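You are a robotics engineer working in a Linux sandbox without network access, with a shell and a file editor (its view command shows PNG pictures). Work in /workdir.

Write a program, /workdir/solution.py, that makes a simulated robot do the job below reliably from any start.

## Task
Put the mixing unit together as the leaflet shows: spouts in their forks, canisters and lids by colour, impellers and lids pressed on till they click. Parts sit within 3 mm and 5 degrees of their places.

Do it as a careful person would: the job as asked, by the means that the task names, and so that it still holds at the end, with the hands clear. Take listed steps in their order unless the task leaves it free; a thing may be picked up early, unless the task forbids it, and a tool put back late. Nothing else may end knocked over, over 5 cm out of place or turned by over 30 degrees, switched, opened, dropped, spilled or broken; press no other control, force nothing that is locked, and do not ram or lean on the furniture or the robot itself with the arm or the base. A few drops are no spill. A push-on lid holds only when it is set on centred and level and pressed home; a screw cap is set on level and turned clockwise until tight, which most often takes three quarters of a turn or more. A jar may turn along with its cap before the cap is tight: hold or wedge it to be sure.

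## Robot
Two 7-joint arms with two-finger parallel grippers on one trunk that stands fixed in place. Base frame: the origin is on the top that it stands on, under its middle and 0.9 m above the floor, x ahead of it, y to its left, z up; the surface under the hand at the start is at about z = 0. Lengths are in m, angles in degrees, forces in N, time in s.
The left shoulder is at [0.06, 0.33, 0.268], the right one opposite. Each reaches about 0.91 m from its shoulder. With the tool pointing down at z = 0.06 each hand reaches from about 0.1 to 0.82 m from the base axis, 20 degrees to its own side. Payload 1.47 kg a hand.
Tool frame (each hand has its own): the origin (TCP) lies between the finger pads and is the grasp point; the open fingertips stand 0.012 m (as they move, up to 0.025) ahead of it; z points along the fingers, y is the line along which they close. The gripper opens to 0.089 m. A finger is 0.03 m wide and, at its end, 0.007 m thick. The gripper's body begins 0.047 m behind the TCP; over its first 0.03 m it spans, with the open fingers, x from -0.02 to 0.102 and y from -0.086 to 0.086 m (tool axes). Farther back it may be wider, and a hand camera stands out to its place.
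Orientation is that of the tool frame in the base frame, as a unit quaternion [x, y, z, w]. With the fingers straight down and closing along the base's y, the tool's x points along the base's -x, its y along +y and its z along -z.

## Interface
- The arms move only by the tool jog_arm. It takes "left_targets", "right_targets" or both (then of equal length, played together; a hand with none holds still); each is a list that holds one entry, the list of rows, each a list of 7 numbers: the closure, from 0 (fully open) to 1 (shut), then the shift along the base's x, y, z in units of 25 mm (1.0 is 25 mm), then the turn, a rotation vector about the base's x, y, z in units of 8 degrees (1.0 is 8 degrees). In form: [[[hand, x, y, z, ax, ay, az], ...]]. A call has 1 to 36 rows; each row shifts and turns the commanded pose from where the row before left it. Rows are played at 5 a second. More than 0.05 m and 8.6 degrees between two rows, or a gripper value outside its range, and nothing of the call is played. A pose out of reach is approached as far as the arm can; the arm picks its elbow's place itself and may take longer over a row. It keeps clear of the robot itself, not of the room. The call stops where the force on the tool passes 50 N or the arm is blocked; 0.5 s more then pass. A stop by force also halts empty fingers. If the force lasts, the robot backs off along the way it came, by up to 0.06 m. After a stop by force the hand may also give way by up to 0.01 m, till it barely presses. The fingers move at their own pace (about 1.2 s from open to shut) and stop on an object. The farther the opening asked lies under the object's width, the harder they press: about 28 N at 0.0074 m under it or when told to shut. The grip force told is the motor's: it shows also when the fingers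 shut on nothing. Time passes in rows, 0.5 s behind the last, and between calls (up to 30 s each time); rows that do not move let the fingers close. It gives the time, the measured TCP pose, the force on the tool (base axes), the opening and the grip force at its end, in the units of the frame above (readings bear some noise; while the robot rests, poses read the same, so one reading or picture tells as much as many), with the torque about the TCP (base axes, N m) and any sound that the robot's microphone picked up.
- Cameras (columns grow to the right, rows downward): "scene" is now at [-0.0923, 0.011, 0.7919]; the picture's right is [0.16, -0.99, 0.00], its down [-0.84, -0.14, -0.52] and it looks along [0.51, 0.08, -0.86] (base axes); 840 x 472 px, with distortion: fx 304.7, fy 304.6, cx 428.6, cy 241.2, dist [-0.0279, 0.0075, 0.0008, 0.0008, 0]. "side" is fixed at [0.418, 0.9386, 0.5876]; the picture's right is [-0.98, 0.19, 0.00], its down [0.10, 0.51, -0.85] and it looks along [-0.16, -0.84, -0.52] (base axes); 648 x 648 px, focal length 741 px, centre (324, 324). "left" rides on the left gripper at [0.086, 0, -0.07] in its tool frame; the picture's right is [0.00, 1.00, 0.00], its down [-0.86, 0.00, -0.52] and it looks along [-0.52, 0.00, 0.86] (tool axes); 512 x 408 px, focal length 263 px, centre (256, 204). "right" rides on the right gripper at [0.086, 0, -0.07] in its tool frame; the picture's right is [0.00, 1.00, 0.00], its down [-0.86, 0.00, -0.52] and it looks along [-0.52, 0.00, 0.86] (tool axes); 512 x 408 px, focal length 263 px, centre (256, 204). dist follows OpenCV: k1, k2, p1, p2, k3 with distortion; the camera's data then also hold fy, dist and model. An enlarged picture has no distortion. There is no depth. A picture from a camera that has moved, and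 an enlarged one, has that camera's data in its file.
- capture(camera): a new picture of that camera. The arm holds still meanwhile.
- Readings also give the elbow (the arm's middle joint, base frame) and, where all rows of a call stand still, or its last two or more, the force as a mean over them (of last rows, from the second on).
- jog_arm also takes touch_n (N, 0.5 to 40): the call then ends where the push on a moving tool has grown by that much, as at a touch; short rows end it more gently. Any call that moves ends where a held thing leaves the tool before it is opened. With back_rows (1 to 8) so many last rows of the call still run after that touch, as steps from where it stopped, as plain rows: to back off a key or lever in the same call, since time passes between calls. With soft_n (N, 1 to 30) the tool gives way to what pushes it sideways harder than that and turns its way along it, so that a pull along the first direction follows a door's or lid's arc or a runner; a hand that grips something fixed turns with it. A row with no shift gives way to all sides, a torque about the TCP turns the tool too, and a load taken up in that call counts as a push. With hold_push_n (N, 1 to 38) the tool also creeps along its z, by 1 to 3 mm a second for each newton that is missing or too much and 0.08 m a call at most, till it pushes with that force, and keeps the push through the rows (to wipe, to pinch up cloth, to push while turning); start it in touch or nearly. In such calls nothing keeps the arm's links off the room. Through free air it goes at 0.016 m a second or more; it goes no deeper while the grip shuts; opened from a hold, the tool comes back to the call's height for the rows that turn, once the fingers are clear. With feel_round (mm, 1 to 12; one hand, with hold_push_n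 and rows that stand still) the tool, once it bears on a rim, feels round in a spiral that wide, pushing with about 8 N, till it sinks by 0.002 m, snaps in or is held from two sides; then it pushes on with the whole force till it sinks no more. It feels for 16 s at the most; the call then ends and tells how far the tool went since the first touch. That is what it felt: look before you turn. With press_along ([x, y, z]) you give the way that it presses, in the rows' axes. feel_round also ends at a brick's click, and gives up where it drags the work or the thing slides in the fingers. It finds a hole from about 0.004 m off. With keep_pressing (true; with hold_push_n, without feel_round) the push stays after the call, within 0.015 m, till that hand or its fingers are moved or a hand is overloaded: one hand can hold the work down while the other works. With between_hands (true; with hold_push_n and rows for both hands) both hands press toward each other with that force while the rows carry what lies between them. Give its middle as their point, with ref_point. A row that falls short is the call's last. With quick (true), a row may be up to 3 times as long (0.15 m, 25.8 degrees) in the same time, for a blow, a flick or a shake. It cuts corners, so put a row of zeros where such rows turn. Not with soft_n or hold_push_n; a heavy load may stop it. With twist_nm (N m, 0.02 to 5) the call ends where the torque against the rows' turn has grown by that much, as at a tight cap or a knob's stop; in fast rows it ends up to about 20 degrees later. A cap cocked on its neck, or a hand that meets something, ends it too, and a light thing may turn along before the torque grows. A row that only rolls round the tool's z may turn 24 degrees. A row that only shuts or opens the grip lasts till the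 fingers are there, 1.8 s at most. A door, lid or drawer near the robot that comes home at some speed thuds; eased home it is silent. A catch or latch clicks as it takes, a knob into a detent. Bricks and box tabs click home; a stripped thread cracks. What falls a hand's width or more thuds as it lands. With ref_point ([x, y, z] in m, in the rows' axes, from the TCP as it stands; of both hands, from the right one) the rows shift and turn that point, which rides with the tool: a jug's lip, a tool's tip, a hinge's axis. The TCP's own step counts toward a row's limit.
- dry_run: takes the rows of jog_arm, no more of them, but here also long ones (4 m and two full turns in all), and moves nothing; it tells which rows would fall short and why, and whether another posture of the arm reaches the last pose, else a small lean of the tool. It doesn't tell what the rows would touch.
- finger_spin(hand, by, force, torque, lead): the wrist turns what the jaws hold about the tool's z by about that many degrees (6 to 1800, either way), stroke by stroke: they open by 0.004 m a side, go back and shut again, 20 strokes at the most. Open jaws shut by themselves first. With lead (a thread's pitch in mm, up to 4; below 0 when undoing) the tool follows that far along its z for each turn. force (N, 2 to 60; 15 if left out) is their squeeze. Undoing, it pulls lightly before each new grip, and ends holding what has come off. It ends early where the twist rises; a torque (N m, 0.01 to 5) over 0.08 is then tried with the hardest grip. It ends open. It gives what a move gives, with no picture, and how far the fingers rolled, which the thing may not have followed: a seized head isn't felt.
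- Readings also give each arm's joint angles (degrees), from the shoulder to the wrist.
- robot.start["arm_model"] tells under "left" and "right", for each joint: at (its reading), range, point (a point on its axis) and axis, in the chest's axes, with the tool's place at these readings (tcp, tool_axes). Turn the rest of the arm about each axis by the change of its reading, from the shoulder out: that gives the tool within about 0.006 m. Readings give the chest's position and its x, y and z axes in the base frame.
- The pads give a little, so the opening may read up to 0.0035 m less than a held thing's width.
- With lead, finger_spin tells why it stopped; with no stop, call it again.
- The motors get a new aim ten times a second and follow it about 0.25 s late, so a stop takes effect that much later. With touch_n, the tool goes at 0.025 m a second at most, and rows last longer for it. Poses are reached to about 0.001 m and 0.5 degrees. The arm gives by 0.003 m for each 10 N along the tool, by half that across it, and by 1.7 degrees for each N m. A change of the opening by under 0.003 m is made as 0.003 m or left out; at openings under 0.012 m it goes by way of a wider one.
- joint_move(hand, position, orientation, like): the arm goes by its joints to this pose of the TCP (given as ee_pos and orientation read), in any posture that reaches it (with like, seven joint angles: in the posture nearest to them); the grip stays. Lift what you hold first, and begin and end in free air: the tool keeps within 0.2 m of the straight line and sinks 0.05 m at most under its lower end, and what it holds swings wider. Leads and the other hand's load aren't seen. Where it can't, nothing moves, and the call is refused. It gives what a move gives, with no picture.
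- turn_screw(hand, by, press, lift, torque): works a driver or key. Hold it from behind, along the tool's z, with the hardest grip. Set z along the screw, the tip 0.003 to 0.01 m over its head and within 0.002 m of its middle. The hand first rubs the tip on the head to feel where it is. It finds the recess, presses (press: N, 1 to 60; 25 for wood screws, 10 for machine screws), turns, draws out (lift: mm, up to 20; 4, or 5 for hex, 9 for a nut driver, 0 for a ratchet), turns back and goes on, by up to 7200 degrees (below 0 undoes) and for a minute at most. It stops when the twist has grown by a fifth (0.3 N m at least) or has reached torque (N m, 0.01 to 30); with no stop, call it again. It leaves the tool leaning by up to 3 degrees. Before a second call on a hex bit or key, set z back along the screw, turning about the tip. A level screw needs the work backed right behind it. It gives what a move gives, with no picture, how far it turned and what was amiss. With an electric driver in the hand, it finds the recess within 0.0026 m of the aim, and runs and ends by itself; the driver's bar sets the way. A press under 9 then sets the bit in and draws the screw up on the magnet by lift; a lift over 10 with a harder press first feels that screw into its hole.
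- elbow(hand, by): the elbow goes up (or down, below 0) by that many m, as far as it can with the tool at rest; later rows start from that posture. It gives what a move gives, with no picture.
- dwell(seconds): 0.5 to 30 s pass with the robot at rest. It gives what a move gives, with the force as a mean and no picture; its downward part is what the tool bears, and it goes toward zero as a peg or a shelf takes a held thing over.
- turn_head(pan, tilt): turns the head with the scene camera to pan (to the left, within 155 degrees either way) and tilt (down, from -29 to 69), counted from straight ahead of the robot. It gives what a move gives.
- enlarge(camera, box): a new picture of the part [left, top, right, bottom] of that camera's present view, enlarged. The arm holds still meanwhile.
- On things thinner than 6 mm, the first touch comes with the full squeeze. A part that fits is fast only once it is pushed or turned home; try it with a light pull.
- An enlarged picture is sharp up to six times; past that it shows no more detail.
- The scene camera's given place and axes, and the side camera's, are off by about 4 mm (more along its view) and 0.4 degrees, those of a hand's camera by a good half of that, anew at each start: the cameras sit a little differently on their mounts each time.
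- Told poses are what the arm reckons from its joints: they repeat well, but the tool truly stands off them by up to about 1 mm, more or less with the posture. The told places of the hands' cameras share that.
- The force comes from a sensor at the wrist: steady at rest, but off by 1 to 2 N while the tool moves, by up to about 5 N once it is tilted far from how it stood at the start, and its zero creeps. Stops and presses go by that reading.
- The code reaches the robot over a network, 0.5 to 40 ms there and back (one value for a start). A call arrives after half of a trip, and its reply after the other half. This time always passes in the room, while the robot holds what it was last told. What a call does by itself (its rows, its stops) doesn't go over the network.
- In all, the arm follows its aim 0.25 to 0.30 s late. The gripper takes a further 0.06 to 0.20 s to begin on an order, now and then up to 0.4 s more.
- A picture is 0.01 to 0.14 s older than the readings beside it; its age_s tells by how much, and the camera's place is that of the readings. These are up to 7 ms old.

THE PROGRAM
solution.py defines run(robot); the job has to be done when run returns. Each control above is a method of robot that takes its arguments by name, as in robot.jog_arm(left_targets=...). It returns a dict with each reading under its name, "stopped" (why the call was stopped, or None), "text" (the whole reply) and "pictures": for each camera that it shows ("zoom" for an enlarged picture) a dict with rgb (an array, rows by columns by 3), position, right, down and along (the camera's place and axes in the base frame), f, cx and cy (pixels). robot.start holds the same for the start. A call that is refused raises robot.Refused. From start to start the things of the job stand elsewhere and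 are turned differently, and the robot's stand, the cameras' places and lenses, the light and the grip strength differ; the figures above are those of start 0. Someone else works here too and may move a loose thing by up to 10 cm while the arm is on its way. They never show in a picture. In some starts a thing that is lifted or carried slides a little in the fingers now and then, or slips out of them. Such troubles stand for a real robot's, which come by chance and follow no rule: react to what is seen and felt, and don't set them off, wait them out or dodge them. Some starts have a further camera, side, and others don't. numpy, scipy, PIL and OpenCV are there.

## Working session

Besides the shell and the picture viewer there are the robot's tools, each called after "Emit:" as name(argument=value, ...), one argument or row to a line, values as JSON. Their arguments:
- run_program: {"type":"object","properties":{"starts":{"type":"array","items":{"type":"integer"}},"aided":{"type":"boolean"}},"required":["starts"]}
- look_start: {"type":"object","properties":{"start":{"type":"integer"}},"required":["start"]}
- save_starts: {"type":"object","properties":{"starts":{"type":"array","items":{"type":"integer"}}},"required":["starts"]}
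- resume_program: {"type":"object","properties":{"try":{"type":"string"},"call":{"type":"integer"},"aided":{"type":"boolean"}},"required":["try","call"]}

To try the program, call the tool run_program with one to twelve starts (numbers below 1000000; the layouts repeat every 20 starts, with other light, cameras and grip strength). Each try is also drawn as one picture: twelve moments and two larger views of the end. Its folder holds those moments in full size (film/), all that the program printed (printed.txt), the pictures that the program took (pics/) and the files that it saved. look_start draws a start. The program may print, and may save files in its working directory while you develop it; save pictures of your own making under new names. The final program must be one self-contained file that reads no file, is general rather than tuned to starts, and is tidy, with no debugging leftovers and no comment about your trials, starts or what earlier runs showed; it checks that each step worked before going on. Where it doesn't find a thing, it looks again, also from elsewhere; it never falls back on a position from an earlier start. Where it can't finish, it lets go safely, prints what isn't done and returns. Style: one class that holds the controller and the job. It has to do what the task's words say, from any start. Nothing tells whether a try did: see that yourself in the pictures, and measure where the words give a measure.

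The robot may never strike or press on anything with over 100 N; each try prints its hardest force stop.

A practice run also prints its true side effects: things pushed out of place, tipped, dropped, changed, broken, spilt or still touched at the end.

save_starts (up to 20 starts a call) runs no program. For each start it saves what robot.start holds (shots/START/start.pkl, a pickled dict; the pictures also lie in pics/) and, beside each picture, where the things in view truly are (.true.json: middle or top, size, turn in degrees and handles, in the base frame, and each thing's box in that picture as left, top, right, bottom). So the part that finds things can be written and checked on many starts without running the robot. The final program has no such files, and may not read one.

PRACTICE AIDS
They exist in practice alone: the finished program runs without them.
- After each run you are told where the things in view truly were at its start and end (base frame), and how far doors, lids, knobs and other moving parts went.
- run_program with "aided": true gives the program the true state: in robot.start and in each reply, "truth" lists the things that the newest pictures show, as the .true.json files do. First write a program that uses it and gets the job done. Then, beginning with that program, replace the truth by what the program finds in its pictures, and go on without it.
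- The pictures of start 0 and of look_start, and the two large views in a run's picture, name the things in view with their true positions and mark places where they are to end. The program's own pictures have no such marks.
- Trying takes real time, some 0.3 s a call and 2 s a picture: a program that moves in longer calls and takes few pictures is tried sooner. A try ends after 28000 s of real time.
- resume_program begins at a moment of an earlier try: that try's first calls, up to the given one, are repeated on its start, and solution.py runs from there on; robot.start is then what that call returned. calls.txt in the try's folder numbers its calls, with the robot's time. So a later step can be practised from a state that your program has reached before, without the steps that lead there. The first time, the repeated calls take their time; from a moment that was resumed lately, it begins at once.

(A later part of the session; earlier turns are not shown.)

```bash
cd /workdir; cat src/c_vision.py
```

```text
# --------------------------------------------------------------------------------------- vision

COLOURS = {  # hue in degrees, saturation in per cent, value
    "red": ((-12, 9), (45, 100), (50, 255)),
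    "brown": ((14, 23), (28, 62), (40, 200)),
    "tan": ((25, 35), (38, 56), (170, 255)),
    "yellow": ((39, 58), (52, 100), (90, 255)),
    "green": ((80, 150), (24, 100), (50, 255)),
    "blue": ((190, 230), (22, 100), (40, 255)),
    "white": ((-60, 300), (0, 22), (120, 255)),
    "grey": ((-60, 300), (0, 20), (0, 255)),
    "black": ((-60, 300), (0, 17), (0, 100)),
}
NEUTRAL = np.array([1.04, 1, 0.96])  # how grey looks in the slightly warm light that these bands are for
BLACK_LEVEL = (68, 80)  # and how bright the chassis's black deck looks in it
CELL = 0.004


def make_view(picture, gains=np.ones(3)):
    """A picture with the pose of its camera (x right, y down, z along the view).

    It is balanced by the gains, which fade out where it is burnt out."""
    pose = shift(*picture["position"])
    pose[:3, :3] = np.column_stack([picture["right"], picture["down"], picture["along"]])
    rgb = np.minimum(picture["rgb"] * gains ** (1 - (picture["rgb"] / 255) ** 8), 255).astype(np.float32)
    return SimpleNamespace(rgb=cv2.GaussianBlur(rgb, (0, 0), 0.7), pose=pose, f=picture["f"],
                           centre=np.array([picture["cx"], picture["cy"]]) - 0.5,
                           size=np.array(rgb.shape[1::-1]), screens=[], known=[], layers={})


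def project(view, points):
    local = apply(inverse(view.pose), points)
    return view.centre + view.f * local[..., :2] / np.maximum(local[..., 2:], 1e-4)


def sample(image, pixels):
    """Interpolated values of an image at a two-dimensional array of pixel positions."""
    return cv2.remap(image, pixels.astype(np.float32), None, cv2.INTER_LINEAR,
                     borderMode=cv2.BORDER_REPLICATE)


def in_frame(view, points, margin=4):
    pixels = project(view, points)
    return np.all((pixels > margin) & (pixels < view.size - 1 - margin), axis=-1)


def unhidden(view, points, screens):
    """Which points are not behind any of the screens, things with a model and a pose."""
    seen = np.ones(len(points), bool)
    for screen in [*view.screens, *screens]:
        model, pose = screen.model, screen.pose
        local_eye = apply(inverse(pose), view.pose[:3, 3])
        corners = model.triangles - local_eye
        facing = np.einsum("ij,ij->i", unit(corners[:, 0]), model.normals) < -1e-3
        rays = apply(inverse(pose), points) - local_eye
        middle = corners.mean((0, 1))
        reach = np.linalg.norm(corners - middle, axis=2).max()
        near = np.flatnonzero(seen & (np.linalg.norm(np.cross(unit(rays), middle), axis=1) < reach))
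        if len(near) and facing.any():
            rays = (rays[near] - 0.0005 * unit(rays[near])).astype(np.float32)
            a, b, c = rays @ np.linalg.inv(corners[facing]).astype(np.float32).transpose(2, 1, 0)
            seen[near] = ~np.any((a > 0) & (b > 0) & (c > 0) & (a + b + c > 1), axis=1)
    return seen


def outline(view, model, pose, screens=(), count=400):
    """Points on the creases and silhouettes that the view should show.

    Each has its pixel, the normal there, the colour (if any) that begins on that side, and a weight
    that lets the short sides of a thing count nearly as much as the long ones."""
    eye = apply(inverse(pose), view.pose[:3, 3])
    facing = np.einsum("ij,ij->i", eye - model.triangles[:, 0], model.normals)[model.sides]
    shown = np.flatnonzero((facing.max(1) > 0) & (model.sharp | (facing.min(1) <= 0)))
    ends = apply(pose, model.ends[shown])
    rays = unit(ends - view.pose[:3, 3])
    run = np.r_[0, np.cumsum(view.f * np.linalg.norm(rays[:, 1] - rays[:, 0], axis=1))]
    place = np.interp(np.arange(0.5, run[-1], 1.5), run, np.arange(len(run)))
    edge = place.astype(int)
    along = ends[edge, 1] - ends[edge, 0]
    points = ends[edge, 0] + (place - edge)[:, None] * along
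    keep = np.flatnonzero(in_frame(view, points))
    stride = max(1, len(keep) // count)
    keep = keep[::stride]
    keep = keep[unhidden(view, points[keep], [SimpleNamespace(model=model, pose=pose), *screens])]
    points, along, edge = points[keep], along[keep], shown[edge[keep]]
    side = facing[edge].argmax(1)
    near, far = (model.colours[model.sides[edge, which]] for which in (side, 1 - side))
    pixels = project(view, points)
    normals = unit(project(view, points + 1e-4 * unit(along)) - pixels)[:, ::-1] * np.outer(1 - 2 * side, (1, -1))
    weights = 1 / (np.sum(normals @ normals.T > 0.8, axis=1) + 0.15 * len(points))
    return SimpleNamespace(points=points, pixels=pixels, normals=normals, weights=weights / weights.sum(),
                           colours=np.where((near != far) | (facing[edge].min(1) <= 0), near, ""),
                           length=stride * len(points))


def nearest_edges(view, edges, reach):
    """How far along each normal the picture has an edge, and how clear (0 to 1) that edge is.

    If the colour that is named for it begins somewhere near, other edges count for less."""
    window = np.ceil(max(reach, 0.005 / metres_per_pixel(view, edges.points.mean(0))))
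    steps = np.arange(-window - 2, window + 3)
    lines = edges.pixels[:, None] + steps[:, None] * edges.normals[:, None]
    tangents = edges.normals[:, None, ::-1] * (1, -1)
    profile = np.mean([sample(view.rgb, lines + k * tangents) for k in (-1.5, 0, 1.5)], axis=0)
    slope = np.linalg.norm(profile[:, 2:] - profile[:, :-2], axis=2)
    slope /= 0.04 * (profile[:, 1:-1].mean(2) + 60)
    before, here, after = slope[:, :-2], slope[:, 1:-1], slope[:, 2:]
    clarity = np.clip((here - 0.7) / 2, 0, 1) * (here >= before) * (here > after)
    match = colour_match(profile, edges.colours, True)
    border = 0.25 + match[:, 4:] * (1 - match[:, :-4])
    clarity *= border / np.max(border * (clarity > 0.2), axis=1, keepdims=True).clip(border)
    offsets = steps[2:-2] + np.clip((after - before) / (4 * here - 2 * before - 2 * after + 1e-6), -1, 1)
    clarity *= np.abs(offsets) < reach + 1
    best = np.argmax(clarity * np.sqrt(here) * np.exp(-1.5 * (offsets / reach) ** 2), axis=1)
    rows = np.arange(len(best))
    return offsets[rows, best], clarity[rows, best]


def surface(view, model, pose, screens=(), count=150):
    """Points on the painted faces that the view should show, with their colours."""
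    sight = unit(apply(inverse(pose), view.pose[:3, 3]) - model.triangles.mean(1))
    share = model.areas * np.clip(np.sum(sight * model.normals, axis=1), 0, 1) ** 2 * (model.colours != "")
    random = np.random.default_rng(0)
    faces = random.choice(len(share), count, p=share / share.sum())
    points = apply(pose, np.einsum("ij,ijk->ik", random.dirichlet([1] * 3, count), model.triangles[faces]))
    seen = in_frame(view, points)
    seen &= unhidden(view, points, [SimpleNamespace(model=model, pose=pose), *screens])
    return points[seen], model.colours[faces[seen]]


def white_balance(views, item, screens):
    """The gains for red, green and blue that make the item's grey faces neutral and its black ones usually dark."""
    greys, blacks = [[NEUTRAL]], [BLACK_LEVEL * 10]
    for view in views:
        spots, colours = surface(view, item.model, item.pose, screens, 1000)
        rgb = sample(view.rgb, project(view, spots)[:, None])[:, 0]
        blacks.append(rgb[colours == "black"].mean(1))
        rgb = rgb[np.isin(colours, ["black", "white"]) & (rgb.min(1) > 12) & (rgb.max(1) < 0.95 * view.rgb.max())]
        greys.append(rgb / rgb.mean(1, keepdims=True))
    level = np.median(np.concatenate(blacks))
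    return NEUTRAL / np.median(np.concatenate(greys), axis=0) * np.clip(level, *BLACK_LEVEL) / level


def layers(view, scale):
    """The picture reduced by a whole factor: maps of edges (but for known ones), of each colour and of stripes."""
    if scale not in view.layers:
        width, height = view.size // scale
        rgb = cv2.resize(view.rgb[:height * scale, :width * scale], (width, height), interpolation=cv2.INTER_AREA)
        across, down = (cv2.Sobel(rgb, cv2.CV_32F, dx, 1 - dx) / 4 for dx in (1, 0))
        doubled = np.sum((across + 1j * down) ** 2, axis=2)
        doubled /= np.abs(doubled) + (0.08 * (rgb.mean(2) + 60)) ** 2
        maps = view.layers[scale] = {"edge": np.dstack([doubled.real, doubled.imag]), **colour_maps(rgb)}
        for x, y in view.known:
            cv2.circle(maps["edge"], (int((x + 0.5) / scale), int((y + 0.5) / scale)), max(1, 3 // scale), 0, -1)
        ruled = np.linalg.norm(cv2.GaussianBlur(maps["edge"] * maps["grey"][..., None], (0, 0), 3), axis=2)
        maps["striped"] = np.clip(4 * ruled - 2, 0, 1)
    return view.layers[scale]


def colour_maps(rgb):
    """For each named colour, how well (0 to 1) each pixel matches it."""
    hue, saturation, value = cv2.split(cv2.cvtColor(rgb, cv2.COLOR_RGB2HSV))
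    saturation = 100 * saturation * value / (value + 20)
    hue = wrap(hue - 120) + 120
    maps = {}
    for colour, bands in COLOURS.items():
        maps[colour] = 1
        for channel, (low, high), fade in zip((hue, saturation, value), bands, (6, 12, 40)):
            maps[colour] *= np.clip(1 + np.minimum(channel - low, high - channel) / fade, 0, 1)
    return maps


def colour_match(rgb, colours, in_shade):
    """How well (0 to 1) the pixels in each row match the colour that is named for it."""
    match = np.zeros(rgb.shape[:2])
    for gain in (1, 2) if in_shade else (1,):
        for colour, fitness in colour_maps(np.minimum(gain * rgb, 255)).items():
            match = np.maximum(match, fitness * (colours == colour)[:, None])
    return match


def shaded(view, points):
    """Whether the points are so near that they lie in the hand's shade."""
    return np.linalg.norm(points.mean(0) - view.pose[:3, 3]) < 0.16


def metres_per_pixel(view, point):
    return max(apply(inverse(view.pose), point)[2], 0.03) / view.f


def likeness(view, item, pose, moves, grain, screens):
    """How well the item matches the picture, taken at a grain in metres, after each of the moves.

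    A pose that shows more of the item counts for more."""
    edges = outline(view, item.model, pose, screens, 130)
    spots, colours = surface(view, item.model, pose, screens, 50)
    if len(edges.points) < 15 or len(spots) < 5:
        return np.zeros(len(moves))
    scale = max(1, round(grain / metres_per_pixel(view, spots.mean(0))))
    maps = layers(view, scale)

    def under(image, points):
        local = apply(inverse(view.pose), points).T[:, :, None], (moves @ view.pose[:3, :3]).T[:, None]
        x, y, z = np.add(*map(np.float32, local))
        pixels = [np.float32(view.f / scale) * side / z + np.float32((middle + 0.5) / scale - 0.5)
                  for side, middle in zip((x, y), view.centre)]
        return cv2.remap(image, *pixels, cv2.INTER_NEAREST)

    expected = edges.weights * (edges.normals @ (1, -1j)) ** 2
    match = (np.complex64(expected) @ under(maps["edge"], edges.points).view(np.complex64)[..., 0]).real
    paint = sum(under(maps[colour], spots[colours == colour]).sum(0) for colour in set(colours)) / len(spots)
    return match * (1 - (0.3 if shaded(view, spots) else 0.9) * (1 - paint)) * edges.length ** 0.3


def slide(view, item, pose, radius, freedom, screens):
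    """Shifts the item over a grid in its two freest directions. Returns the best match and the pose there."""
    ways = freedom[:3, :3].T
    ways = unit(ways[np.argsort(np.linalg.norm(np.cross(ways, (pose - view.pose)[:3, 3]), axis=1))[1:]])
    grain = max(radius / 20, 0.0005)
    steps = np.arange(-int(radius / grain), int(radius / grain) + 1) * grain
    moves = np.dstack(np.meshgrid(steps, steps)).reshape(-1, 2) @ ways
    match = likeness(view, item, pose, moves, grain, screens)
    return match.max(), shift(*moves[match.argmax()] * match.any()) @ pose


def leeway(millimetres, degrees, frame=np.eye(4)):
    """How far a pose may be off, along and about the axes of a frame: one column for each way."""
    return np.kron(np.eye(2), frame[:3, :3]) * np.r_[np.divide(millimetres, 1000), np.radians(degrees)]


def middle_of(item, pose):
    return apply(pose, (0, 0, item.height / 2))


def nudged(item, pose, twist):
    """The pose after a twist, in base axes, about the item's middle."""
    middle = shift(*middle_of(item, pose))
    return middle @ from_twist(twist) @ inverse(middle) @ pose


def fit(views, item, poses_of, numbers, reaches, screens):
    """Adjusts numbers, each expected within about 1 of 0, till the item's edges lie on the pictures'.

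    poses_of(numbers) gives the item's pose in each view; reaches are the search widths in mm."""
    numbers = np.array(numbers, float)
    unity = np.eye(len(numbers))
    for reach in reaches:
        stiffness, pull = unity.copy(), -numbers
        variants = zip(*[poses_of(numbers + 1e-3 * step) for step in unity])
        for view, pose, others in zip(views, poses_of(numbers), variants):
            edges = outline(view, item.model, pose, screens, 600)
            if len(edges.points) < 10:
                continue
            width = max(2.5, reach / 1000 / metres_per_pixel(view, edges.points.mean(0)))
            offsets, clarity = nearest_edges(view, edges, width)
            moved = project(view, apply_each(others @ inverse(pose), edges.points)) - edges.pixels
            slopes = np.sum(moved * edges.normals, axis=2) / 1e-3
            weights = clarity / (1 + (offsets / width) ** 2) ** 2 / width ** 2 * min(1, 80 / len(offsets))
            stiffness += (slopes * weights) @ slopes.T
            pull += slopes @ (weights * offsets)
        numbers += np.linalg.solve(stiffness, pull)
    return numbers


def agreement(view, model, pose, screens, colour_share=0.45):
    """How much (0 to 1) of the model's edges and colours the picture bears out."""
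    edges = outline(view, model, pose, screens)
    if len(edges.points) < 30:
        return 0.0
    tolerance = max(1.0, 0.0003 / metres_per_pixel(view, edges.points.mean(0)))
    offsets, clarity = nearest_edges(view, edges, 2.5 * tolerance)
    spots, colours = surface(view, model, pose, screens, 300)
    paint = 0.0
    if len(spots) > 7:
        paint = colour_match(sample(view.rgb, project(view, spots)[:, None]), colours, shaded(view, spots)).mean()
    return (1 - colour_share * (1 - paint)) * edges.weights @ (np.sqrt(clarity) * (np.abs(offsets) < tolerance))


def refine(view, item, pose, freedom, screens):
    """The item's pose within a few mm of the given one, and how well it matches the picture."""
    numbers = fit([view], item, lambda n: [nudged(item, pose, freedom @ n)], np.zeros(6),
                  (3, 2.5, 2, 1.5, 1, 0.7, 0.5), screens)
    pose = nudged(item, pose, freedom @ numbers)
    return agreement(view, item.model, pose, screens), pose


def best(matches):
    return max(matches, key=lambda match: match[0], default=(0.0, None))


def register(view, item, guesses, radius, freedom, screens, tries=1):
    """The match and the pose of the item within a radius of one of the guesses."""
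    swing = np.r_[0, 0, 0, max(freedom[3:, 3:].T, key=np.linalg.norm)]
    rough = [slide(view, item, guess, radius, freedom, screens) for guess in guesses]
    matches = []
    for _, pose in sorted(rough, key=lambda match: -match[0])[:tries]:
        if radius > 0.012:
            _, pose = best(slide(view, item, nudged(item, pose, share * swing), 0.01, freedom, screens)
                           for share in (0, -0.5, 0.5, -1, 1))
        matches.append(refine(view, item, pose, freedom, screens))
    return best(matches)


def by_spout(view, item, pose, screens):
    """The pose, turned so that the spout lies where the picture shows one, or else where it is hidden."""
    def evidence(turned):
        shown = outline(view, item.spout.model, turned, screens).length * metres_per_pixel(view, pose[:3, 3])
        return max(slide(view, item.spout, turned, 0.001, np.eye(6), screens)[0], 1.1 * (shown < 0.03))

    return max((pose @ turn("z", angle) for angle in item.spout.turns), key=evidence)


def follow(view, item, radius, still, cases, screens):
    """The match and the pose of an item that may have stayed, within the freedom still, or have moved.

    Each case of moving has its freedom and its turns, and must match clearly better than those before."""
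    match = refine(view, item, item.pose, still, screens)
    for freedom, turns in cases:
        if match[0] < 0.75:
            guesses = [nudged(item, item.pose, np.r_[0, 0, 0, np.radians(swing)]) for swing in turns]
            other = best([refine(view, item, item.pose, freedom, screens),
                          register(view, item, [item.pose, *guesses], radius, freedom, screens, 4)])
            if other[0] > match[0] + 0.1 + 4 * distance(match[1], other[1]):
                match = other
    return match


def from_above(view, colour, height):
    """A grid of points at a height over the bench, and how well each matches a colour in the view."""
    xs, ys = np.meshgrid(np.arange(-0.1, 0.9, CELL), np.arange(-0.8, 0.9, CELL))
    points = np.dstack([xs, ys, np.full_like(xs, height)])
    return points, sample(layers(view, 2)[colour], (project(view, points) - 0.5) / 2) * in_frame(view, points)


def find_trays(view, screens):
    """The yellow trays in the view, each with its pose, its area and a solid for the room over it."""
    points, yellow = from_above(view, "yellow", 0.008)
    mask = ((yellow > 0.5) & (clearance(points, screens) > 0.01)).astype(np.uint8)
    for operation, size in ((cv2.MORPH_OPEN, 2), (cv2.MORPH_CLOSE, 9)):
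        mask = cv2.morphologyEx(mask, operation, np.ones((size, size), np.uint8))
    trays = []
    for contour in cv2.findContours(mask, cv2.RETR_EXTERNAL, cv2.CHAIN_APPROX_SIMPLE)[0]:
        if cv2.contourArea(contour) * CELL ** 2 > 0.012:
            middle, size, angle = cv2.minAreaRect(contour)
            trays.append(SimpleNamespace(
                pose=shift(*points[0, 0, :2] + CELL * np.array(middle)) @ turn("z", angle), area=np.prod(size),
                solids=[solid(*500 * CELL * np.array(size), -500, 500)]))
    return trays


def seeds(view, item, height, screens):
    """Places at a height with a patch of the item's colour and size; those on a tray come first."""
    points, patch = from_above(view, item.colour, height)
    inner, outer = (cv2.GaussianBlur(patch, (0, 0), k * item.patch / CELL) for k in (1, 2.5))
    tray = cv2.GaussianBlur(from_above(view, "yellow", height)[1], (0, 0), 0.03 / CELL)
    score = (inner - 0.9 * outer) * (1 + 6 * tray) * in_frame(view, points)
    peaks = (score > 0.06) & (score == cv2.dilate(score, np.ones((9, 9), np.uint8)))
    points = points[peaks][np.argsort(-score[peaks])]
    return points[unhidden(view, points, screens) & (clearance(points, screens) > 0.004)]


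def discover(view, item, screens, stance, place, radius):
    """The best match of the item within a radius of a place; stance is how it stands, but for place and heading."""
    spot = apply(stance, item.spot)
    period = item.repeat if tilt(stance) < 1 else 360
    turns = np.arange(0, period or 1, min(12, np.degrees(0.012 / item.radius)))
    freedom = leeway((10, 10, 0), (0, 0, 5 * bool(period)))
    matches = []
    found = seeds(view, item, spot[2], screens)
    for seed in found[np.linalg.norm((found - place)[:, :2], axis=1) < radius][:8]:
        guesses = [shift(*seed) @ turn("z", angle) @ shift(*-spot) @ stance for angle in turns]
        score, pose = register(view, item, guesses, max(0.025, 0.6 * item.radius), freedom, screens)
        if item.spout and score > 0.3:
            score, pose = refine(view, item, by_spout(view, item, pose, screens), freedom, screens)
        if in_frame(view, apply(pose, item.corners)).mean() > 0.7 and clearance(apply(pose, item.spot), screens) > 0:
            matches.append((agreement(view, item.detail, pose, screens, 0.9), pose))
        if best(matches)[0] > item.sure + 0.2:
            break
    return best(matches)


def clumps(views, item, screens, place):
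    """Points in the free space about a place at which the views all show the item's colours, the likeliest first.

    Colour that a known thing accounts for counts little."""
    steps = np.arange(-0.22, 0.221, CELL)
    points = np.stack(np.meshgrid(place[0] + steps, place[1] + steps, np.arange(0.006, 0.28, CELL)), -1)
    room = clearance(points, screens)
    votes = (room > 0.003) & (np.minimum(room, points[..., 2]) < 2 * item.radius)
    for view in views:
        patch = np.max([layers(view, 2)[colour] for colour in item.colours], axis=0)
        fresh = np.pad(np.ones_like(patch[2:, 2:]), 1)
        for screen in [*view.screens, *screens]:
            triangles = screen.model.triangles[np.isin(screen.model.colours, ["", *item.colours])]
            for corners in project(view, apply(screen.pose, triangles)) / 2:
                if np.abs(corners).max() < 2000:
                    cv2.fillConvexPoly(fresh, corners.astype(int), 0.4)
        pixels = (project(view, points.reshape(len(steps), -1, 3)) - 0.5) / 2
        votes = votes * (0.15 + sample(patch * fresh, pixels).reshape(room.shape))
    votes = gaussian_filter(votes, 0.3 * item.radius / CELL, mode="constant") * (room > 0.003)
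    votes *= (votes > 2 * 0.15 ** len(views)) * np.exp(-np.linalg.norm((points - place)[..., :2], axis=-1) / 0.12)
    found = []
    while len(found) < 10 and votes.any():
        found.append(points[np.unravel_index(votes.argmax(), votes.shape)])
        votes[np.linalg.norm(points - found[-1], axis=-1) < 0.9 * item.radius] = 0
    return found


def find_clutter(views, screens, place):
    """The unknown things on the bench about a place: a post under each bit of a rim that all the views show."""
    steps = np.arange(-0.12, 0.121, 0.002)
    points = np.stack(np.meshgrid(place[0] + steps, place[1] + steps, np.arange(0.016, 0.11, 0.002)), -1)
    found = clearance(points, screens) > 0.008
    for view in views:
        plain = ~cv2.Canny(view.rgb.astype(np.uint8), 35, 80)
        away = cv2.distanceTransform(plain, cv2.DIST_L2, 3) * metres_per_pixel(view, place)
        pixels = project(view, points.reshape(len(steps), -1, 3))
        found &= (sample(away, pixels).reshape(found.shape) < 0.0015) & in_frame(view, points)
        found[found] = unhidden(view, points[found], screens)
    points, pieces = points[found], label(found, np.ones((3, 3, 3)))[0][found]
    rims = [piece for piece in set(pieces) if np.ptp(points[pieces == piece, :2], axis=0).max() > 0.03]
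    posts = {(x // 0.008, y // 0.008): solid(3, 3, 0, 1000 * z, 3, shift(x, y))
             for x, y, z in sorted(points[np.isin(pieces, rims)], key=lambda point: point[2])}
    return SimpleNamespace(pose=np.eye(4), solids=list(posts.values()))


def weigh(views, item, pose, screens):
    """Fits the item freely to all the views. Returns the evidence for it there, its match and its pose.

    There is no evidence for a pose in mid-air, inside something else, or where its twin is known to be."""
    freedom = leeway((5, 5, 5), (5, 5, 5))
    for reaches in ((4, 3, 2.5, 2), (2, 1.5, 1, 0.7, 0.5)):
        numbers = fit(views, item, lambda n: [nudged(item, pose, freedom @ n)] * len(views),
                      np.zeros(6), reaches, screens)
        pose = nudged(item, pose, freedom @ numbers)
    lengths = np.array([outline(view, item.detail, pose, screens).length + 1 for view in views])
    score = np.average([agreement(view, item.detail, pose, screens, 0.7) for view in views], weights=lengths)
    corners = apply(pose, item.corners)
    room = min(clearance(corners, screens).min() + 0.012, corners[:, 2].min())
    rests = np.interp(room, (-0.007, -0.0005, 0.02, 0.06), (0, 1, 1, 0))
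    known = any(np.linalg.norm(middle_of(twin, twin.pose) - middle_of(item, pose)) < 0.009
                for twin in screens if twin.kind == item.kind)
    return (score - 0.3) * lengths.sum() ** 0.8 * rests * (not known), score, pose


def unexplained(view, screens):
    """The view without the edges that the screens account for."""
    known = np.concatenate([outline(view, item.model, item.pose, screens, 5000).pixels
                            for item in screens if len(item.model.ends)])
    return SimpleNamespace(**dict(vars(view), known=known, layers={}))


def tumble(views, item, screens, middle):
    """Like weigh, for an item that lies anyhow about a point: tries many poses and varies the best ones."""
    random = np.random.default_rng(0)
    lattice = np.array([*itertools.product(range(-4, 5), repeat=3)])
    outmost = item.corners[np.argmax(item.corners @ np.transpose([*itertools.product((-1, 1), repeat=3)]), axis=0)]
    probes = np.r_[outmost, (outmost + (0, 0, item.height / 2)) / 2]
    rests = [unexplained(view, screens) for view in views]
    near = [screen for screen in screens if clearance(middle, [screen]) < 0.02 + item.radius]

    def settle(pose, grain):
        match = sum(likeness(view, item, pose, grain * lattice, grain, near) for view in rests)
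        room = clearance(apply(pose, probes) + grain * lattice[:, None] + (0, 0, 0.009), near).min(1)
        match *= np.clip(1.3 + room / (0.003 + grain), 0, 1)
        return match.max(), shift(*grain * lattice[match.argmax()]) @ pose

    poses = []
    for _ in range(400 if item.repeat else 100):
        stance = turn("x", random.choice([0, 45, 90, 135, 180])) @ turn("z", 90 * random.integers(4))
        slope = from_twist(np.r_[0, 0, 0, random.normal(0, random.choice([0, 0.4]), 3)])
        poses.append(shift(*middle) @ turn("z", random.uniform(0, 360)) @ slope @ stance @ shift(z=-item.height / 2))
    for share, count in ((0.11, 24), (0.07, 16), (0.045, 10), (0.03, 4)):
        ranked = sorted((settle(pose, share * item.radius) for pose in poses), key=lambda match: -match[0])[:count]
        poses = [nudged(item, pose, np.r_[0, 0, 0, random.normal(0, spread * share, 3)])
                 for _, pose in ranked for spread in (0, 1, 1, 1.5, 1.5, 2)]
    pose = best(weigh(views, item, pose, screens) for _, pose in ranked)[2]
    waist = at(z=item.waist)
    poses = [pose, pose @ waist @ turn("x", 180) @ inverse(waist)]
    if item.spout:
        poses += [by_spout(view, item, pose, screens) for pose in poses for view in views]
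    return best(weigh(views, item, pose, screens) for pose in poses)


def camera_error(views, item, seen, screens):
    """Reconciles the poses at which one camera saw a thing on the bench in several views.

    Returns the worst view's match, the camera's offset from its told pose, and the thing's pose."""
    mount, stand = leeway((3, 3, 3), (0.3, 0.3, 0.3)), leeway((10, 10, 0), (0, 0, 1))

    def poses_of(numbers):
        pose = nudged(item, seen[-1], stand @ numbers[6:])
        return [view.pose @ inverse(view.pose @ from_twist(mount @ numbers[:6])) @ pose for view in views]

    def residuals(numbers):
        corners = item.corners[::20]
        errors = [project(view, apply(a, corners)) - project(view, apply(b, corners))
                  for view, a, b in zip(views, poses_of(numbers), seen)]
        return np.r_[np.ravel(errors) / 3, numbers]

    numbers = least_squares(residuals, np.zeros(12)).x
    numbers = fit(views, item, poses_of, numbers, (4, 4, 3, 3, 2.5, 2.5, 2, 2, 1.5, 1.5, 1, 1, 1, 1), screens)
    score = min(agreement(view, item.model, pose, screens) for view, pose in zip(views, poses_of(numbers)))
    return score, from_twist(mount @ numbers[:6]), nudged(item, seen[-1], stand @ numbers[6:])
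```

```bash
cd /workdir; cat src/a_geometry.py src/b_models.py
```

```text
"""Assembles the drinks machine's mixing unit in the order that its leaflet shows.

Things are found by fitting 3D models of them to the edges in camera pictures. Each part is taken
with a grip that clears its neighbours, measured again in the hand, brought over its seat with the
hand's camera, set down by touch, and checked before the next one is fetched.

Poses are 4x4 matrices in metres. A model's origin is the middle of its foot; +x is its front.
"""
import itertools
from contextlib import suppress
from types import SimpleNamespace

import cv2
import numpy as np
from scipy.ndimage import gaussian_filter, label
from scipy.optimize import least_squares
from scipy.spatial.transform import Rotation


# ---------------------------------------------------------------------------------------- poses

def shift(x=0.0, y=0.0, z=0.0):
    pose = np.eye(4)
    pose[:3, 3] = x, y, z
    return pose


def turn(axis, degrees):
    pose = np.eye(4)
    i, j = {"x": (1, 2), "y": (2, 0), "z": (0, 1)}[axis]
    pose[i, i] = pose[j, j] = np.cos(np.radians(degrees))
    pose[j, i] = np.sin(np.radians(degrees))
    pose[i, j] = -pose[j, i]
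    return pose


def from_twist(twist):
    """The pose for three shifts and a rotation vector."""
    pose = shift(*twist[:3])
    pose[:3, :3] = Rotation.from_rotvec(twist[3:]).as_matrix()
    return pose


def to_twist(pose):
    return np.r_[pose[:3, 3], Rotation.from_matrix(pose[:3, :3]).as_rotvec()]


def inverse(pose):
    return np.linalg.inv(pose)


def apply(pose, points):
    return np.asarray(points) @ pose[:3, :3].T + pose[:3, 3]


def apply_each(poses, points):
    poses = np.reshape(poses, (-1, 4, 4))
    return points @ poses[:, :3, :3].transpose(0, 2, 1) + poses[:, None, :3, 3]


def unit(vectors):
    return vectors / np.maximum(np.linalg.norm(vectors, axis=-1, keepdims=True), 1e-12)


def wrap(degrees, period=360.0):
    return (degrees + period / 2) % period - period / 2


def heading(pose):
    return np.degrees(np.arctan2(pose[1, 0], pose[0, 0]))


def tilt(pose):
    return np.degrees(np.arccos(np.clip(pose[2, 2], -1, 1)))


def distance(a, b):
    return np.linalg.norm(a[:3, 3] - b[:3, 3])


# --------------------------------------------------------------------------------------- meshes

def circle(radius, z, count=48):
    angles = np.arange(count) * 2 * np.pi / count
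    return np.c_[radius * np.cos(angles), radius * np.sin(angles), np.full(count, z)]


def oblong(half_x, half_y, z, corner=0.0):
    """A rectangular ring, with rounded corners if a corner radius is given."""
    ring = []
    for quarter, signs in enumerate([(1, 1), (-1, 1), (-1, -1), (1, -1)]):
        for angle in np.radians(90 * quarter + np.linspace(0, 90, 5 if corner else 1)):
            ring.append([signs[0] * (half_x - corner) + corner * np.cos(angle),
                         signs[1] * (half_y - corner) + corner * np.sin(angle), z])
    return np.array(ring)


def loft(rings, paint, pose=np.eye(4)):
    """A skin over rings (in mm) that run from the foot up the outside and down the inside.

    paint names one colour, or one for each band. Returns triangles and their colours."""
    paints = paint if isinstance(paint, list) else [paint] * (len(rings) - 1)
    triangles, colours = [], []
    for low, high, colour in zip(rings, rings[1:], paints):
        low_next, high_next = np.roll(low, -1, axis=0), np.roll(high, -1, axis=0)
        triangles += [np.stack([low, low_next, high_next], 1), np.stack([low, high_next, high], 1)]
        colours += [colour] * (2 * len(low))
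    return apply(pose, np.concatenate(triangles) / 1000), colours


def lathe(profile, paint, pose=np.eye(4), count=48):
    return loft([circle(radius, z, count) for radius, z in profile], paint, pose)


def block(xs, ys, zs, paint):
    half_x, half_y = abs(xs[1] - xs[0]) / 2, abs(ys[1] - ys[0]) / 2
    rings = [oblong(0, 0, zs[0]), oblong(half_x, half_y, zs[0]),
             oblong(half_x, half_y, zs[1]), oblong(0, 0, zs[1])]
    return loft(rings, paint, shift(np.mean(xs) / 1000, np.mean(ys) / 1000))


def mesh(*pieces, plain=()):
    """Joins lofts into a model. The plain ones hide what is behind them but give no edges."""
    triangles = np.concatenate([piece[0] for piece in pieces + tuple(plain)])
    colours = np.concatenate([piece[1] for piece in pieces + tuple(plain)])
    edged = np.arange(len(triangles)) < sum(len(piece[0]) for piece in pieces)
    normals = np.cross(triangles[:, 1] - triangles[:, 0], triangles[:, 2] - triangles[:, 0])
    areas = np.linalg.norm(normals, axis=1) / 2
    real = areas > 1e-11
    triangles, colours, areas, normals = triangles[real], colours[real], areas[real], unit(normals[real])
    owner = {}
    for face in np.flatnonzero(edged[real]):
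        corners = [tuple(corner) for corner in np.round(triangles[face], 7)]
        owner.update({(corners[i - 1], corners[i]): face for i in range(3)})
    shared = [edge for edge in owner if edge[0] < edge[1] and edge[::-1] in owner]
    ends = np.array(shared).reshape(-1, 2, 3)
    sides = np.array([(owner[edge], owner[edge[::-1]]) for edge in shared], int).reshape(-1, 2)
    bend = np.sum(normals[sides[:, 0]] * normals[sides[:, 1]], axis=1)
    sharp = (bend < 0.6) | (colours[sides[:, 0]] != colours[sides[:, 1]])
    useful = sharp | (bend < 0.9999)
    return SimpleNamespace(triangles=triangles, colours=colours, normals=normals, areas=areas,
                           ends=ends[useful], sides=sides[useful], sharp=sharp[useful])


def joined(things):
    """One model of several things as they stand, in the frame of the first."""
    pieces, count = [], 0
    for item in things:
        model, pose = item.model, inverse(things[0].pose) @ item.pose if pieces else np.eye(4)
        pieces.append(dict(vars(model), triangles=apply(pose, model.triangles), ends=apply(pose, model.ends),
                           normals=model.normals @ pose[:3, :3].T, sides=model.sides + count))
        count += len(model.triangles)
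    return SimpleNamespace(**{key: np.concatenate([piece[key] for piece in pieces]) for key in pieces[0]})


# ------------------------------------------------------------------- the things (sizes in mm)

def at(x=0.0, y=0.0, z=0.0):
    return shift(x / 1000, y / 1000, z / 1000)


def spout(radius, start, bend, end_z, paint):
    """A pipe that runs from start to bend, both (x, z), and there turns down to end_z."""
    section = circle(radius, 0, 16)
    pivot = shift(bend[0] - radius - 0.2, 0, bend[1] - radius - 0.2)
    frames = [shift(start[0], 0, start[1])]
    frames += [pivot @ turn("y", angle) @ shift(z=radius + 0.2) for angle in range(0, 91, 18)]
    frames += [shift(bend[0], 0, end_z) @ turn("y", 90)]
    rings = [apply(frame @ turn("y", 90), section) for frame in frames]
    return loft(rings + [np.tile([bend[0], 0, end_z], (16, 1))], paint)


def tub(profile, paint):
    """A closed body with rounded corners, from rings of (half x, half y, z, corner radius)."""
    ends = [(1e-3, 1e-3, ring[2], 1e-3) for ring in (profile[0], profile[-1])]
    return loft([oblong(*ring) for ring in [ends[0], *profile, ends[1]]], paint)


def fence(half_x, half_y, foot, knee, top, paint, pose):
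    """A low wall with a lead-in that holds a part in its place."""
    profile = [(0, foot), (0, top), (2.2, knee), (2.2, foot), (0, foot)]
    return loft([oblong(half_x - inset, half_y - inset, z) for inset, z in profile], paint, pose)


def solid(half_x, half_y, low, high, corner=0.0, pose=np.eye(4)):
    """An upright prism with rounded corners, for keeping clear of things."""
    return (pose @ at(z=(low + high) / 2),
            np.array([half_x, half_y, (high - low) / 2]) / 1000, corner / 1000)


def clearance(points, things):
    """How far each point is from the nearest of the things; below 0 inside one."""
    nearest = np.full(np.shape(points)[:-1], np.inf)
    for item in things:
        for frame, half, corner in item.solids:
            x, y, z = np.moveaxis(np.abs(apply(inverse(item.pose @ frame), points)) - half, -1, 0)
            nearest = np.minimum(nearest, beyond(beyond(x + corner, y + corner) - corner, z))
    return nearest


def beyond(a, b):
    """The signed distance from a square corner, given those from its two sides."""
    return np.hypot(np.maximum(a, 0), np.maximum(b, 0)) + np.minimum(np.maximum(a, b), 0)


def thing(kind, model, solids, colour, repeat, **more):
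    """What is known of one thing.

    colour, colours: what it is searched by when upright, and when lying anyhow
    repeat: the turn in degrees after which it looks the same, 0 if it is round
    detail, sure: a model that tells it from look-alikes, and the match needed for that
    spout: a model of its spout alone, by which its heading is told
    width, tips, waist: its width in the grip, and the heights of the fingertips and of its bulk (mm)
    swing: how many degrees it may turn between the pads
    drop, click: how far over its seat the fingers may leave it, and how far it is pressed home
    place, upset: where it was seen last, and whether it may have fallen over"""
    corners = np.unique(model.triangles.reshape(-1, 3).round(4), axis=0)
    middle = (corners.min(0) + corners.max(0)) / 2
    shown = model.areas * (model.colours == colour) * np.clip(model.normals[:, 2] + 0.1, 0, 1)
    item = SimpleNamespace(
        kind=kind, name=kind, model=model, detail=model, solids=solids, colour=colour, colours=[colour],
        bulk=np.array([*itertools.product(*map(np.linspace, corners.min(0), corners.max(0), (5, 7, 2)))]),
        corners=corners, height=corners[:, 2].max(), radius=np.linalg.norm(corners - middle, axis=1).max(),
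        spot=np.average(model.triangles.mean(1), 0, shown), patch=0.35 * np.sqrt(shown.sum()),
        repeat=repeat, sure=0.45, spout=None, swing=86, drop=0.0, click=0.0,
        pose=None, place=None, upset=False, mounted=False)
    vars(item).update(more)
    return item


def make_chassis():
    pieces = [block((-117.5, 117.5), (-97.4, 97.4), (3, 6.8), ""), fence(27.3, 78.4, 8.3, 11, 13.7, "black", at(88))]
    solids = [solid(118, 98, 0, 6), solid(27.7, 78.7, 0, 14, pose=at(88)),
              solid(34, 94, 0, 40, pose=at(20)), solid(50, 94, 0, 126, pose=at(-64))]
    for y, colour in ((-50, "green"), (50, "brown")):
        pieces += [lathe([(0, 40), (19, 40), (19, 45), (18.1, 48), (0, 48)], "white", at(18, y), 24),
                   lathe([(2.95, 48), (2.95, 59), (1.95, 61), (0, 61)], "", at(18, y), 12),
                   fence(45.8, 29.4, 116.1, 120, 124.1, colour, at(-64, y)),
                   block((-105.2, -22.8), (y - 24.6, y + 24.6), (115.8, 116), colour)]
        solids += [solid(19, 19, 0, 48, 19, at(18, y)), solid(3, 3, 0, 61, 3, at(18, y)),
                   solid(4, 10.6, 0, 66, pose=at(50, y))]
        for side in (-1, 1):
            top = np.array([0, 1.4 * side, 0])
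            rings = [oblong(4, 2.4, 40), oblong(4, 2.4, 59), oblong(4, 1, 66) + top, oblong(0, 0, 66) + top]
            pieces.append(loft(rings, "black", at(50, y + 8.15 * side)))
    plain = [block((-114, -14), (-94, 94), (6, 115.8), ""), block((-14, 54), (-94, 94), (6, 40), "black")]
    return thing("chassis", mesh(*pieces, plain=plain), solids, "green", 360, sure=0.3)


def make_leaflet():
    slope = at(96) @ turn("y", -28)
    triangles, colours = block((-3, 0), (-210, 210), (0, 300), "white")
    solids = [solid(30, 210, 0, 300, pose=slope @ at(-27)), solid(50, 210, 0, 150, pose=at(-46))]
    return thing("leaflet", mesh((apply(slope, triangles), colours)), solids, "white", 360, sure=0.5)


def make_pan():
    profile = [(20, 71, 0, 1), (22, 73, 0, 2), (24, 75, 2, 4), (24, 75, 19.7, 4), (23.7, 74.7, 20, 3.7),
               (22, 70, 19.8, 0.1), (23.5, 74, 19.5, 2)]
    body = loft([oblong(*ring) for ring in profile], ["black"] * 5 + [""])
    bars = [block((-22, 22), (y - 2, y + 2), (19.7, 19.8), "white") for y in range(-68, 69, 8)]
    grille = [block((-22, 22), (-71, 71), (0, 19.7), "grey")]
    return thing("pan", mesh(body, bars[0], bars[-1], plain=grille), [solid(24, 75, 0, 20)], "grey", 180,
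                 sure=0.48, colours=["striped", "black"], detail=mesh(body, *bars, plain=grille),
                 width=48, tips=13, waist=10, drop=0.013)


def make_impeller():
    profile = [(0, 0), (15.4, 0), (15.4, 2.9), (6.8, 2.9), (6.8, 20.5), (6.45, 21.5), (5.5, 22), (0, 22)]
    solids = [solid(15.5, 15.5, 0, 5, 15.5), solid(7, 7, 0, 22, 7)]
    return thing("impeller", mesh(lathe(profile, "red")), solids, "red", 0,
                 sure=0.35, swing=18, width=14, tips=8, waist=2, drop=0.003, click=0.0015)


def spouted(body, pipe, step):
    """A model of a spout alone, with the turns that leave the body behind it looking the same."""
    return SimpleNamespace(model=mesh(pipe, plain=[(body[0], [""] * len(body[1]))]),
                           turns=sorted(range(-180, 180, step), key=abs))


def make_chamber():
    body = lathe([(19.6, 0), (23.6, 0), (23.6, 42), (19.6, 42), (19.6, 0)], "blue")
    pipe = spout(4.85, (23, 19.3), (60, 17.7), 8, "blue")
    solids = [solid(23.6, 23.6, 0, 42, 23.6), solid(21, 5, 8, 24, pose=at(44))]
    return thing("chamber", mesh(body, pipe), solids, "blue", 360,
                 sure=0.35, width=47, tips=19, waist=21, spout=spouted(body, pipe, 4))


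def make_funnel():
    profile = [(12, 0), (17, 0), (18.8, 3), (18.8, 8), (23.6, 8), (28, 22), (28, 38), (25, 38),
               (25, 22), (12, 8), (12, 0)]
    return thing("funnel", mesh(lathe(profile, "white")), [solid(28, 28, 0, 38, 28)], "white", 0,
                 sure=0.55, width=55, tips=18, waist=30)


def make_cover():
    profile = [(12, 0), (23, 0), (24.3, 2), (24.3, 6), (28, 6), (28, 16), (12, 16), (12, 0)]
    return thing("cover", mesh(lathe(profile, "black")), [solid(28, 28, 0, 16, 28)], "black", 0,
                 sure=0.4, width=55, tips=7, waist=11, drop=0.005)


def make_canister(colour):
    powder = "tan" if colour == "green" else "brown"
    profile = [(42.6, 26, z, 4.9) for z in (0, 15.4, 51.1, 70)] + [(40.6, 24, z, 3) for z in (70, 57.4)]
    body = tub(profile, ["", "", colour, "white", "white", "white", powder])
    pipe = spout(7.9, (42, 27.4), (83.5, 27.4), 17, "white")
    solids = [solid(42.6, 26, 0, 70, 5), solid(25, 8, 17, 36, pose=at(67))]
    return thing("canister", mesh(body, pipe), solids, powder, 360, colours=[colour, powder],
                 width=52, tips=40, waist=35, spout=spouted(body, pipe, 180))


def make_lid(colour):
    edge = [(1.6, 6), (0.5, 6.5), (0, 7.6), (0, 13.4), (0.3, 14.7), (1.6, 15)]
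    profile = [(38.8, 22, z, 0.8) for z in (0.5, 6)] + [(43.25 - e, 26.85 - e, z, 1.62 - e) for e, z in edge]
    return thing("lid", mesh(tub(profile, colour)), [solid(43.5, 27, 0, 15)], colour, 180,
                 sure=0.5, width=54, tips=4, waist=10.5, drop=0.002, click=0.002)


def make_parts(chassis):
    """The parts in the leaflet's order, each with the thing that it rests on and its seat there."""
    pan = make_pan()
    pan.below, pan.seat = chassis, at(88, 0, 8)
    lanes = []
    for y, colour, drink in ((-50, "green", "tea"), (50, "brown", "coffee")):
        chamber, funnel, canister = make_chamber(), make_funnel(), make_canister(colour)
        lane = [(make_impeller(), chassis, at(18, y, 48)), (chamber, chassis, at(18, y, 40)),
                (funnel, chamber, at(z=34)), (make_cover(), funnel, at(z=32)),
                (canister, chassis, at(-64, y, 116)), (make_lid(colour), canister, at(z=64))]
        for part, below, seat in lane:
            part.name, part.below, part.seat = f"{drink} {part.kind}", below, seat
        lanes.append([part for part, _, _ in lane])
    return [pan] + [part for pair in zip(*lanes) for part in pair]


def make_robot_base():
    """The arms' columns and the head's post, in the base frame."""
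    solids = [solid(42, 42, 0, 100, 42), solid(75, 22, 0, 105, pose=at(10)), solid(50, 20, 0, 700, pose=at(-5))]
    columns = []
    for y in (-330, 330):
        solids.append(solid(47, 47, 0, 320, 47, at(60, y)))
        columns.append(lathe([(65, 0), (65, 12), (47, 12), (47, 170), (70, 220), (70, 320), (0, 320)],
                             "", at(60, y), 12))
    base = thing("robot", mesh(plain=columns), solids, "", 360)
    base.pose = np.eye(4)
    return base


# -------------------------------------------------------------------------------------- the hand

HANDS = ("left", "right")
SHOULDER = {"left": np.array([0.06, 0.33]), "right": np.array([0.06, -0.33])}
SHOULDER_HEIGHT = 0.268
ARM_LENGTH = 0.71
SIDE = {"left": 1, "right": -1}
WRIST = np.array([0, 0, -0.247])
ELBOW_HEIGHT = 0.51
PARKED_JOINTS = [0, -32, -48, 123, -23, 80, -59]
FULL_GAP = 0.089
HOVER = 0.07
PLAY = 0.006
TRAY_FLOOR = 0.004
DOWN = turn("x", 180)
CAMERA = shift(0.086, 0, -0.0707) @ turn("y", -31.07) @ turn("z", 90)


def fingertip(gap):
    """How far the fingertips stand ahead of the TCP at an opening."""
    return np.interp(gap * 1000, [0, 13, 31, 48.6, 62, 76, 89], [24.4, 25.2, 25.2, 23.4, 21.2, 17.3, 12.5]) / 1000


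def finger_screen(gap):
    """The fingers as a model that hides things from the hand's camera."""
    pad, tip = gap * 500 + 0.8, fingertip(gap) * 1000
    pieces = []
    for side in (-1, 1):
        pieces += [block((-17, 17), (side * pad, side * (pad + 8)), (tip - 43, tip + 1), ""),
                   block((-9, 9), (side * pad, side * (pad + 15)), (tip - 43, tip - 9), ""),
                   block((-16, 16), (side * pad, side * (pad + 20)), (tip - 75, tip - 40), ""),
                   block((-8, 8), (side * pad, side * (pad + 50)), (tip - 75, tip - 48), "")]
    return mesh(plain=pieces)


def hand_points(gap):
    """Points on the outside of the hand, in the tool frame."""
    pad, tip = gap * 500, fingertip(gap) * 1000
    knuckle = [np.interp(gap * 1000, (13, 56, 89), values) for values in ((59, 76, 87), (-44, -55, -70))]
    sheets = [((-16, -8, 0, 8, 16), (pad, tip), (pad + 7.5, tip), 2),
              ((-16, 16), (pad + 7.5, tip), (pad + 7.5, tip - 42), 5),
              ((-8, -3, 3, 8), (pad + 14, tip - 10), (pad + 14, tip - 42), 4),
              ((-8, 8), (pad + 14, tip - 42), knuckle, 6),
              ((-24, 0, 24), (8, -47), (53, -47), 4),
              ((-57, -30, 30), (20, -83), (20, -120), 2),
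              ((76, 92, 108), (14, -66), (14, -100), 2),
              ((-35, 35), (35, -150), (35, -290), 5)]
    return np.array([(x, side * y, z) for xs, start, end, count in sheets
                     for x in xs for y, z in np.linspace(start, end, count) for side in (-1, 1)]) / 1000


def grips(part):
    """Ways to hold a part: the tool's pose in the part's frame, and a cost for being unusual."""
    spins = {"pan": (90,), "canister": (0, 180), "chamber": (0, 180, -20, 20, 160, 200, -40, 40)}
    offsets = {"pan": (0, -22, 22, -56, 56, -69, 69), "canister": (0, -15, 15), "lid": (0, -12, 12)}
    for spin, offset, lean in itertools.product(spins.get(part.kind, (0,)), offsets.get(part.kind, (0,)),
                                                (0, -12, 12, -24, 24, -36, 36)):
        corner = np.sign(lean) * max(2, 16 - 0.6 * abs(lean))
        grip = (turn("z", spin) @ at(offset + corner, 0, part.tips) @ turn("y", lean)
                @ shift(-0.016 * np.sign(lean), 0, fingertip(part.width / 1000)) @ DOWN)
        cost = max(lean / 8, -lean / 12) + abs(offset) / 15 + abs(wrap(spin, 180)) / 30
        yield grip, cost
        if abs(lean) == 24 and not offset:
            yield grip @ at(19 * np.sign(lean), 0, -2), cost + 3


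def jaws(part):
    """Where the fingers can close on a part: the width there, and frames whose y is the line of closing."""
    spins, along = {"pan": ((90, 270), 55), "canister": ((0, 180), 25), "lid": ((0, 180), 30)}.get(
        part.kind, (range(0, 360, 15), 0))
    levels = {"impeller": {31: [2], 14: [18]}, "chamber": {47: [10, 21, 32]}, "canister": {52: [15, 35, 55]}}
    for width, heights in levels.get(part.kind, {part.width: [part.waist]}).items():
        yield width / 1000, [turn("z", spin) @ at(x, 0, z)
                             for spin in spins for x in {0, -along, along} for z in heights]
    yield part.height, [turn("z", spin) @ at(x, part.width / 2 - 7, 500 * part.height) @ turn("x", roll)
                        for spin in spins for x in {0, -along, along} for roll in (-90, 90)]
    if part.kind == "lid":
        yield np.ptp(part.corners[:, 0]), [turn("z", spin + 90) @ at(z=part.waist) for spin in spins]


def odd_grips(part, width, frames):
    """Like grips, for a part that has fallen: from any side that is up and where the part lets the fingers by.

    They cost less the more pad is left around the place of touch, and the less of the turn to upright."""
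    tip = fingertip(width)
    skin = np.r_[part.corners, part.model.triangles.mean(1)]
    for frame, lean in itertools.product(frames, range(0, 360, 10)):
        way = frame @ turn("y", lean) @ DOWN
        _, slant, upward = (part.pose @ way)[2, :3]
        if abs(slant) > 0.6 or upward > -0.45:
            continue
        cost = max(0, 140 - tilt(way)) / 1.5 + 8 * (abs(slant) + upward) + distance(frame, at(z=part.waist)) / 0.01
        for margin, side in itertools.product((2, 3.5, 6, 11), (0, -1, 1)):
            grip = way @ at(side * (16 - margin), 0, margin - 1000 * tip)
            x, y, z = apply(inverse(grip), skin).T
            if not np.any((abs(x) < 0.018) & (z < tip + 0.002) & ((abs(y) > width / 2 + 0.002) | (z < -0.04))):
                yield grip, cost + 12 / margin


def tipped(part, grip, degrees):
    """The part's pose once it is tipped over its edge so that the hand which holds it leans less."""
    pose = from_twist(np.r_[0, 0, 0, np.radians(degrees) * unit(np.cross(grip[:3, 2], (0, 0, -1)))])
    edge = part.corners[apply(pose, part.corners)[:, 2].argmin()]
    return shift(*edge * (1, 1, 0) - apply(pose, edge)) @ pose


def alike(part, pose, step=10):
    """The poses in which the part looks as it does in this one."""
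    return np.array([pose @ turn("z", angle) for angle in range(0, 360, part.repeat or step)])


def misfit(part, pose):
    """How far any corner of the part is from where it would be in this pose, or in one that looks the same."""
    offsets = apply_each(alike(part, pose, 1), part.corners[::5]) - apply(part.pose, part.corners[::5])
    return np.linalg.norm(offsets, axis=2).max(1).min()


def polar(hand, tool):
    """The wrist's distance and bearing from the shoulder, and the hand's twist against that bearing."""
    x, y = apply(tool, WRIST)[:2] - SHOULDER[hand]
    bearing = np.degrees(np.arctan2(y, x))
    return np.hypot(x, y), bearing, wrap(heading(tool) - bearing)


def within_reach(hand, tool):
    """The tool's pose, drawn in toward the shoulder if the stretched arm would fall short of it."""
    radius, bearing, _ = polar(hand, tool)
    most = np.sqrt(ARM_LENGTH ** 2 - (apply(tool, WRIST)[2] - SHOULDER_HEIGHT) ** 2)
    return shift(*min(0, most - radius) * turn("z", bearing)[:3, 0]) @ tool


def wrist_joint(hand, tools):
    """Where the wrist's bulky joint is for each tool pose: beside the hand's axis, toward the shoulder."""
    wrists, axes = apply_each(tools, WRIST[None])[:, 0], tools[:, :3, 2]
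    inward = ((*SHOULDER[hand], 0) - wrists) * (1, 1, 0)
    return wrists + 0.076 * unit(np.cross(axes, np.cross(inward, axes)))


def strain(hand, tool):
    """A cost for a pose near the ends of the arm's reach or of the wrist's turn."""
    radius, _, twist = polar(hand, tool)
    excess = [(abs(twist) - 120) / 28, (0.23 - radius) / 0.025, (radius - 0.5) / 0.1]
    return radius + np.sum(np.maximum(excess, 0) ** 2) if 0.18 < radius < 0.7 else np.inf


def between(start, end, share):
    """The pose that share of the way from start to end."""
    return start @ from_twist(share * to_twist(inverse(start) @ end))


def sweep(hand, start, start_twist, end, direct):
    """Poses from start to end that swing round the shoulder and never wind the wrist past its stop.

    A direct way swings out no more than it must, which keeps a load over the trays."""
    a, b = (np.array([*polar(hand, tool), apply(tool, WRIST)[2]]) for tool in (start, end))
    a[2] = start_twist
    leans = [turn("z", -heading(tool)) @ shift(*-tool[:3, 3]) @ tool for tool in (start, end)]
    count = max(abs(b[1] + b[2] - a[1] - a[2]) / 7.5, distance(start, end) / 0.04, 1)
    poses = []
    for share in np.linspace(0, 1, int(np.ceil(count)) + 1):
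        radius, bearing, twist, height = a + share * (b - a)
        if direct:
            radius = min(radius, max(0.24, polar(hand, start + share * (end - start))[0]))
        poses.append(shift(*SHOULDER[hand], height) @ turn("z", bearing) @ shift(radius) @ turn("z", twist)
                     @ between(*leans, share) @ shift(*-WRIST))
    return poses
```

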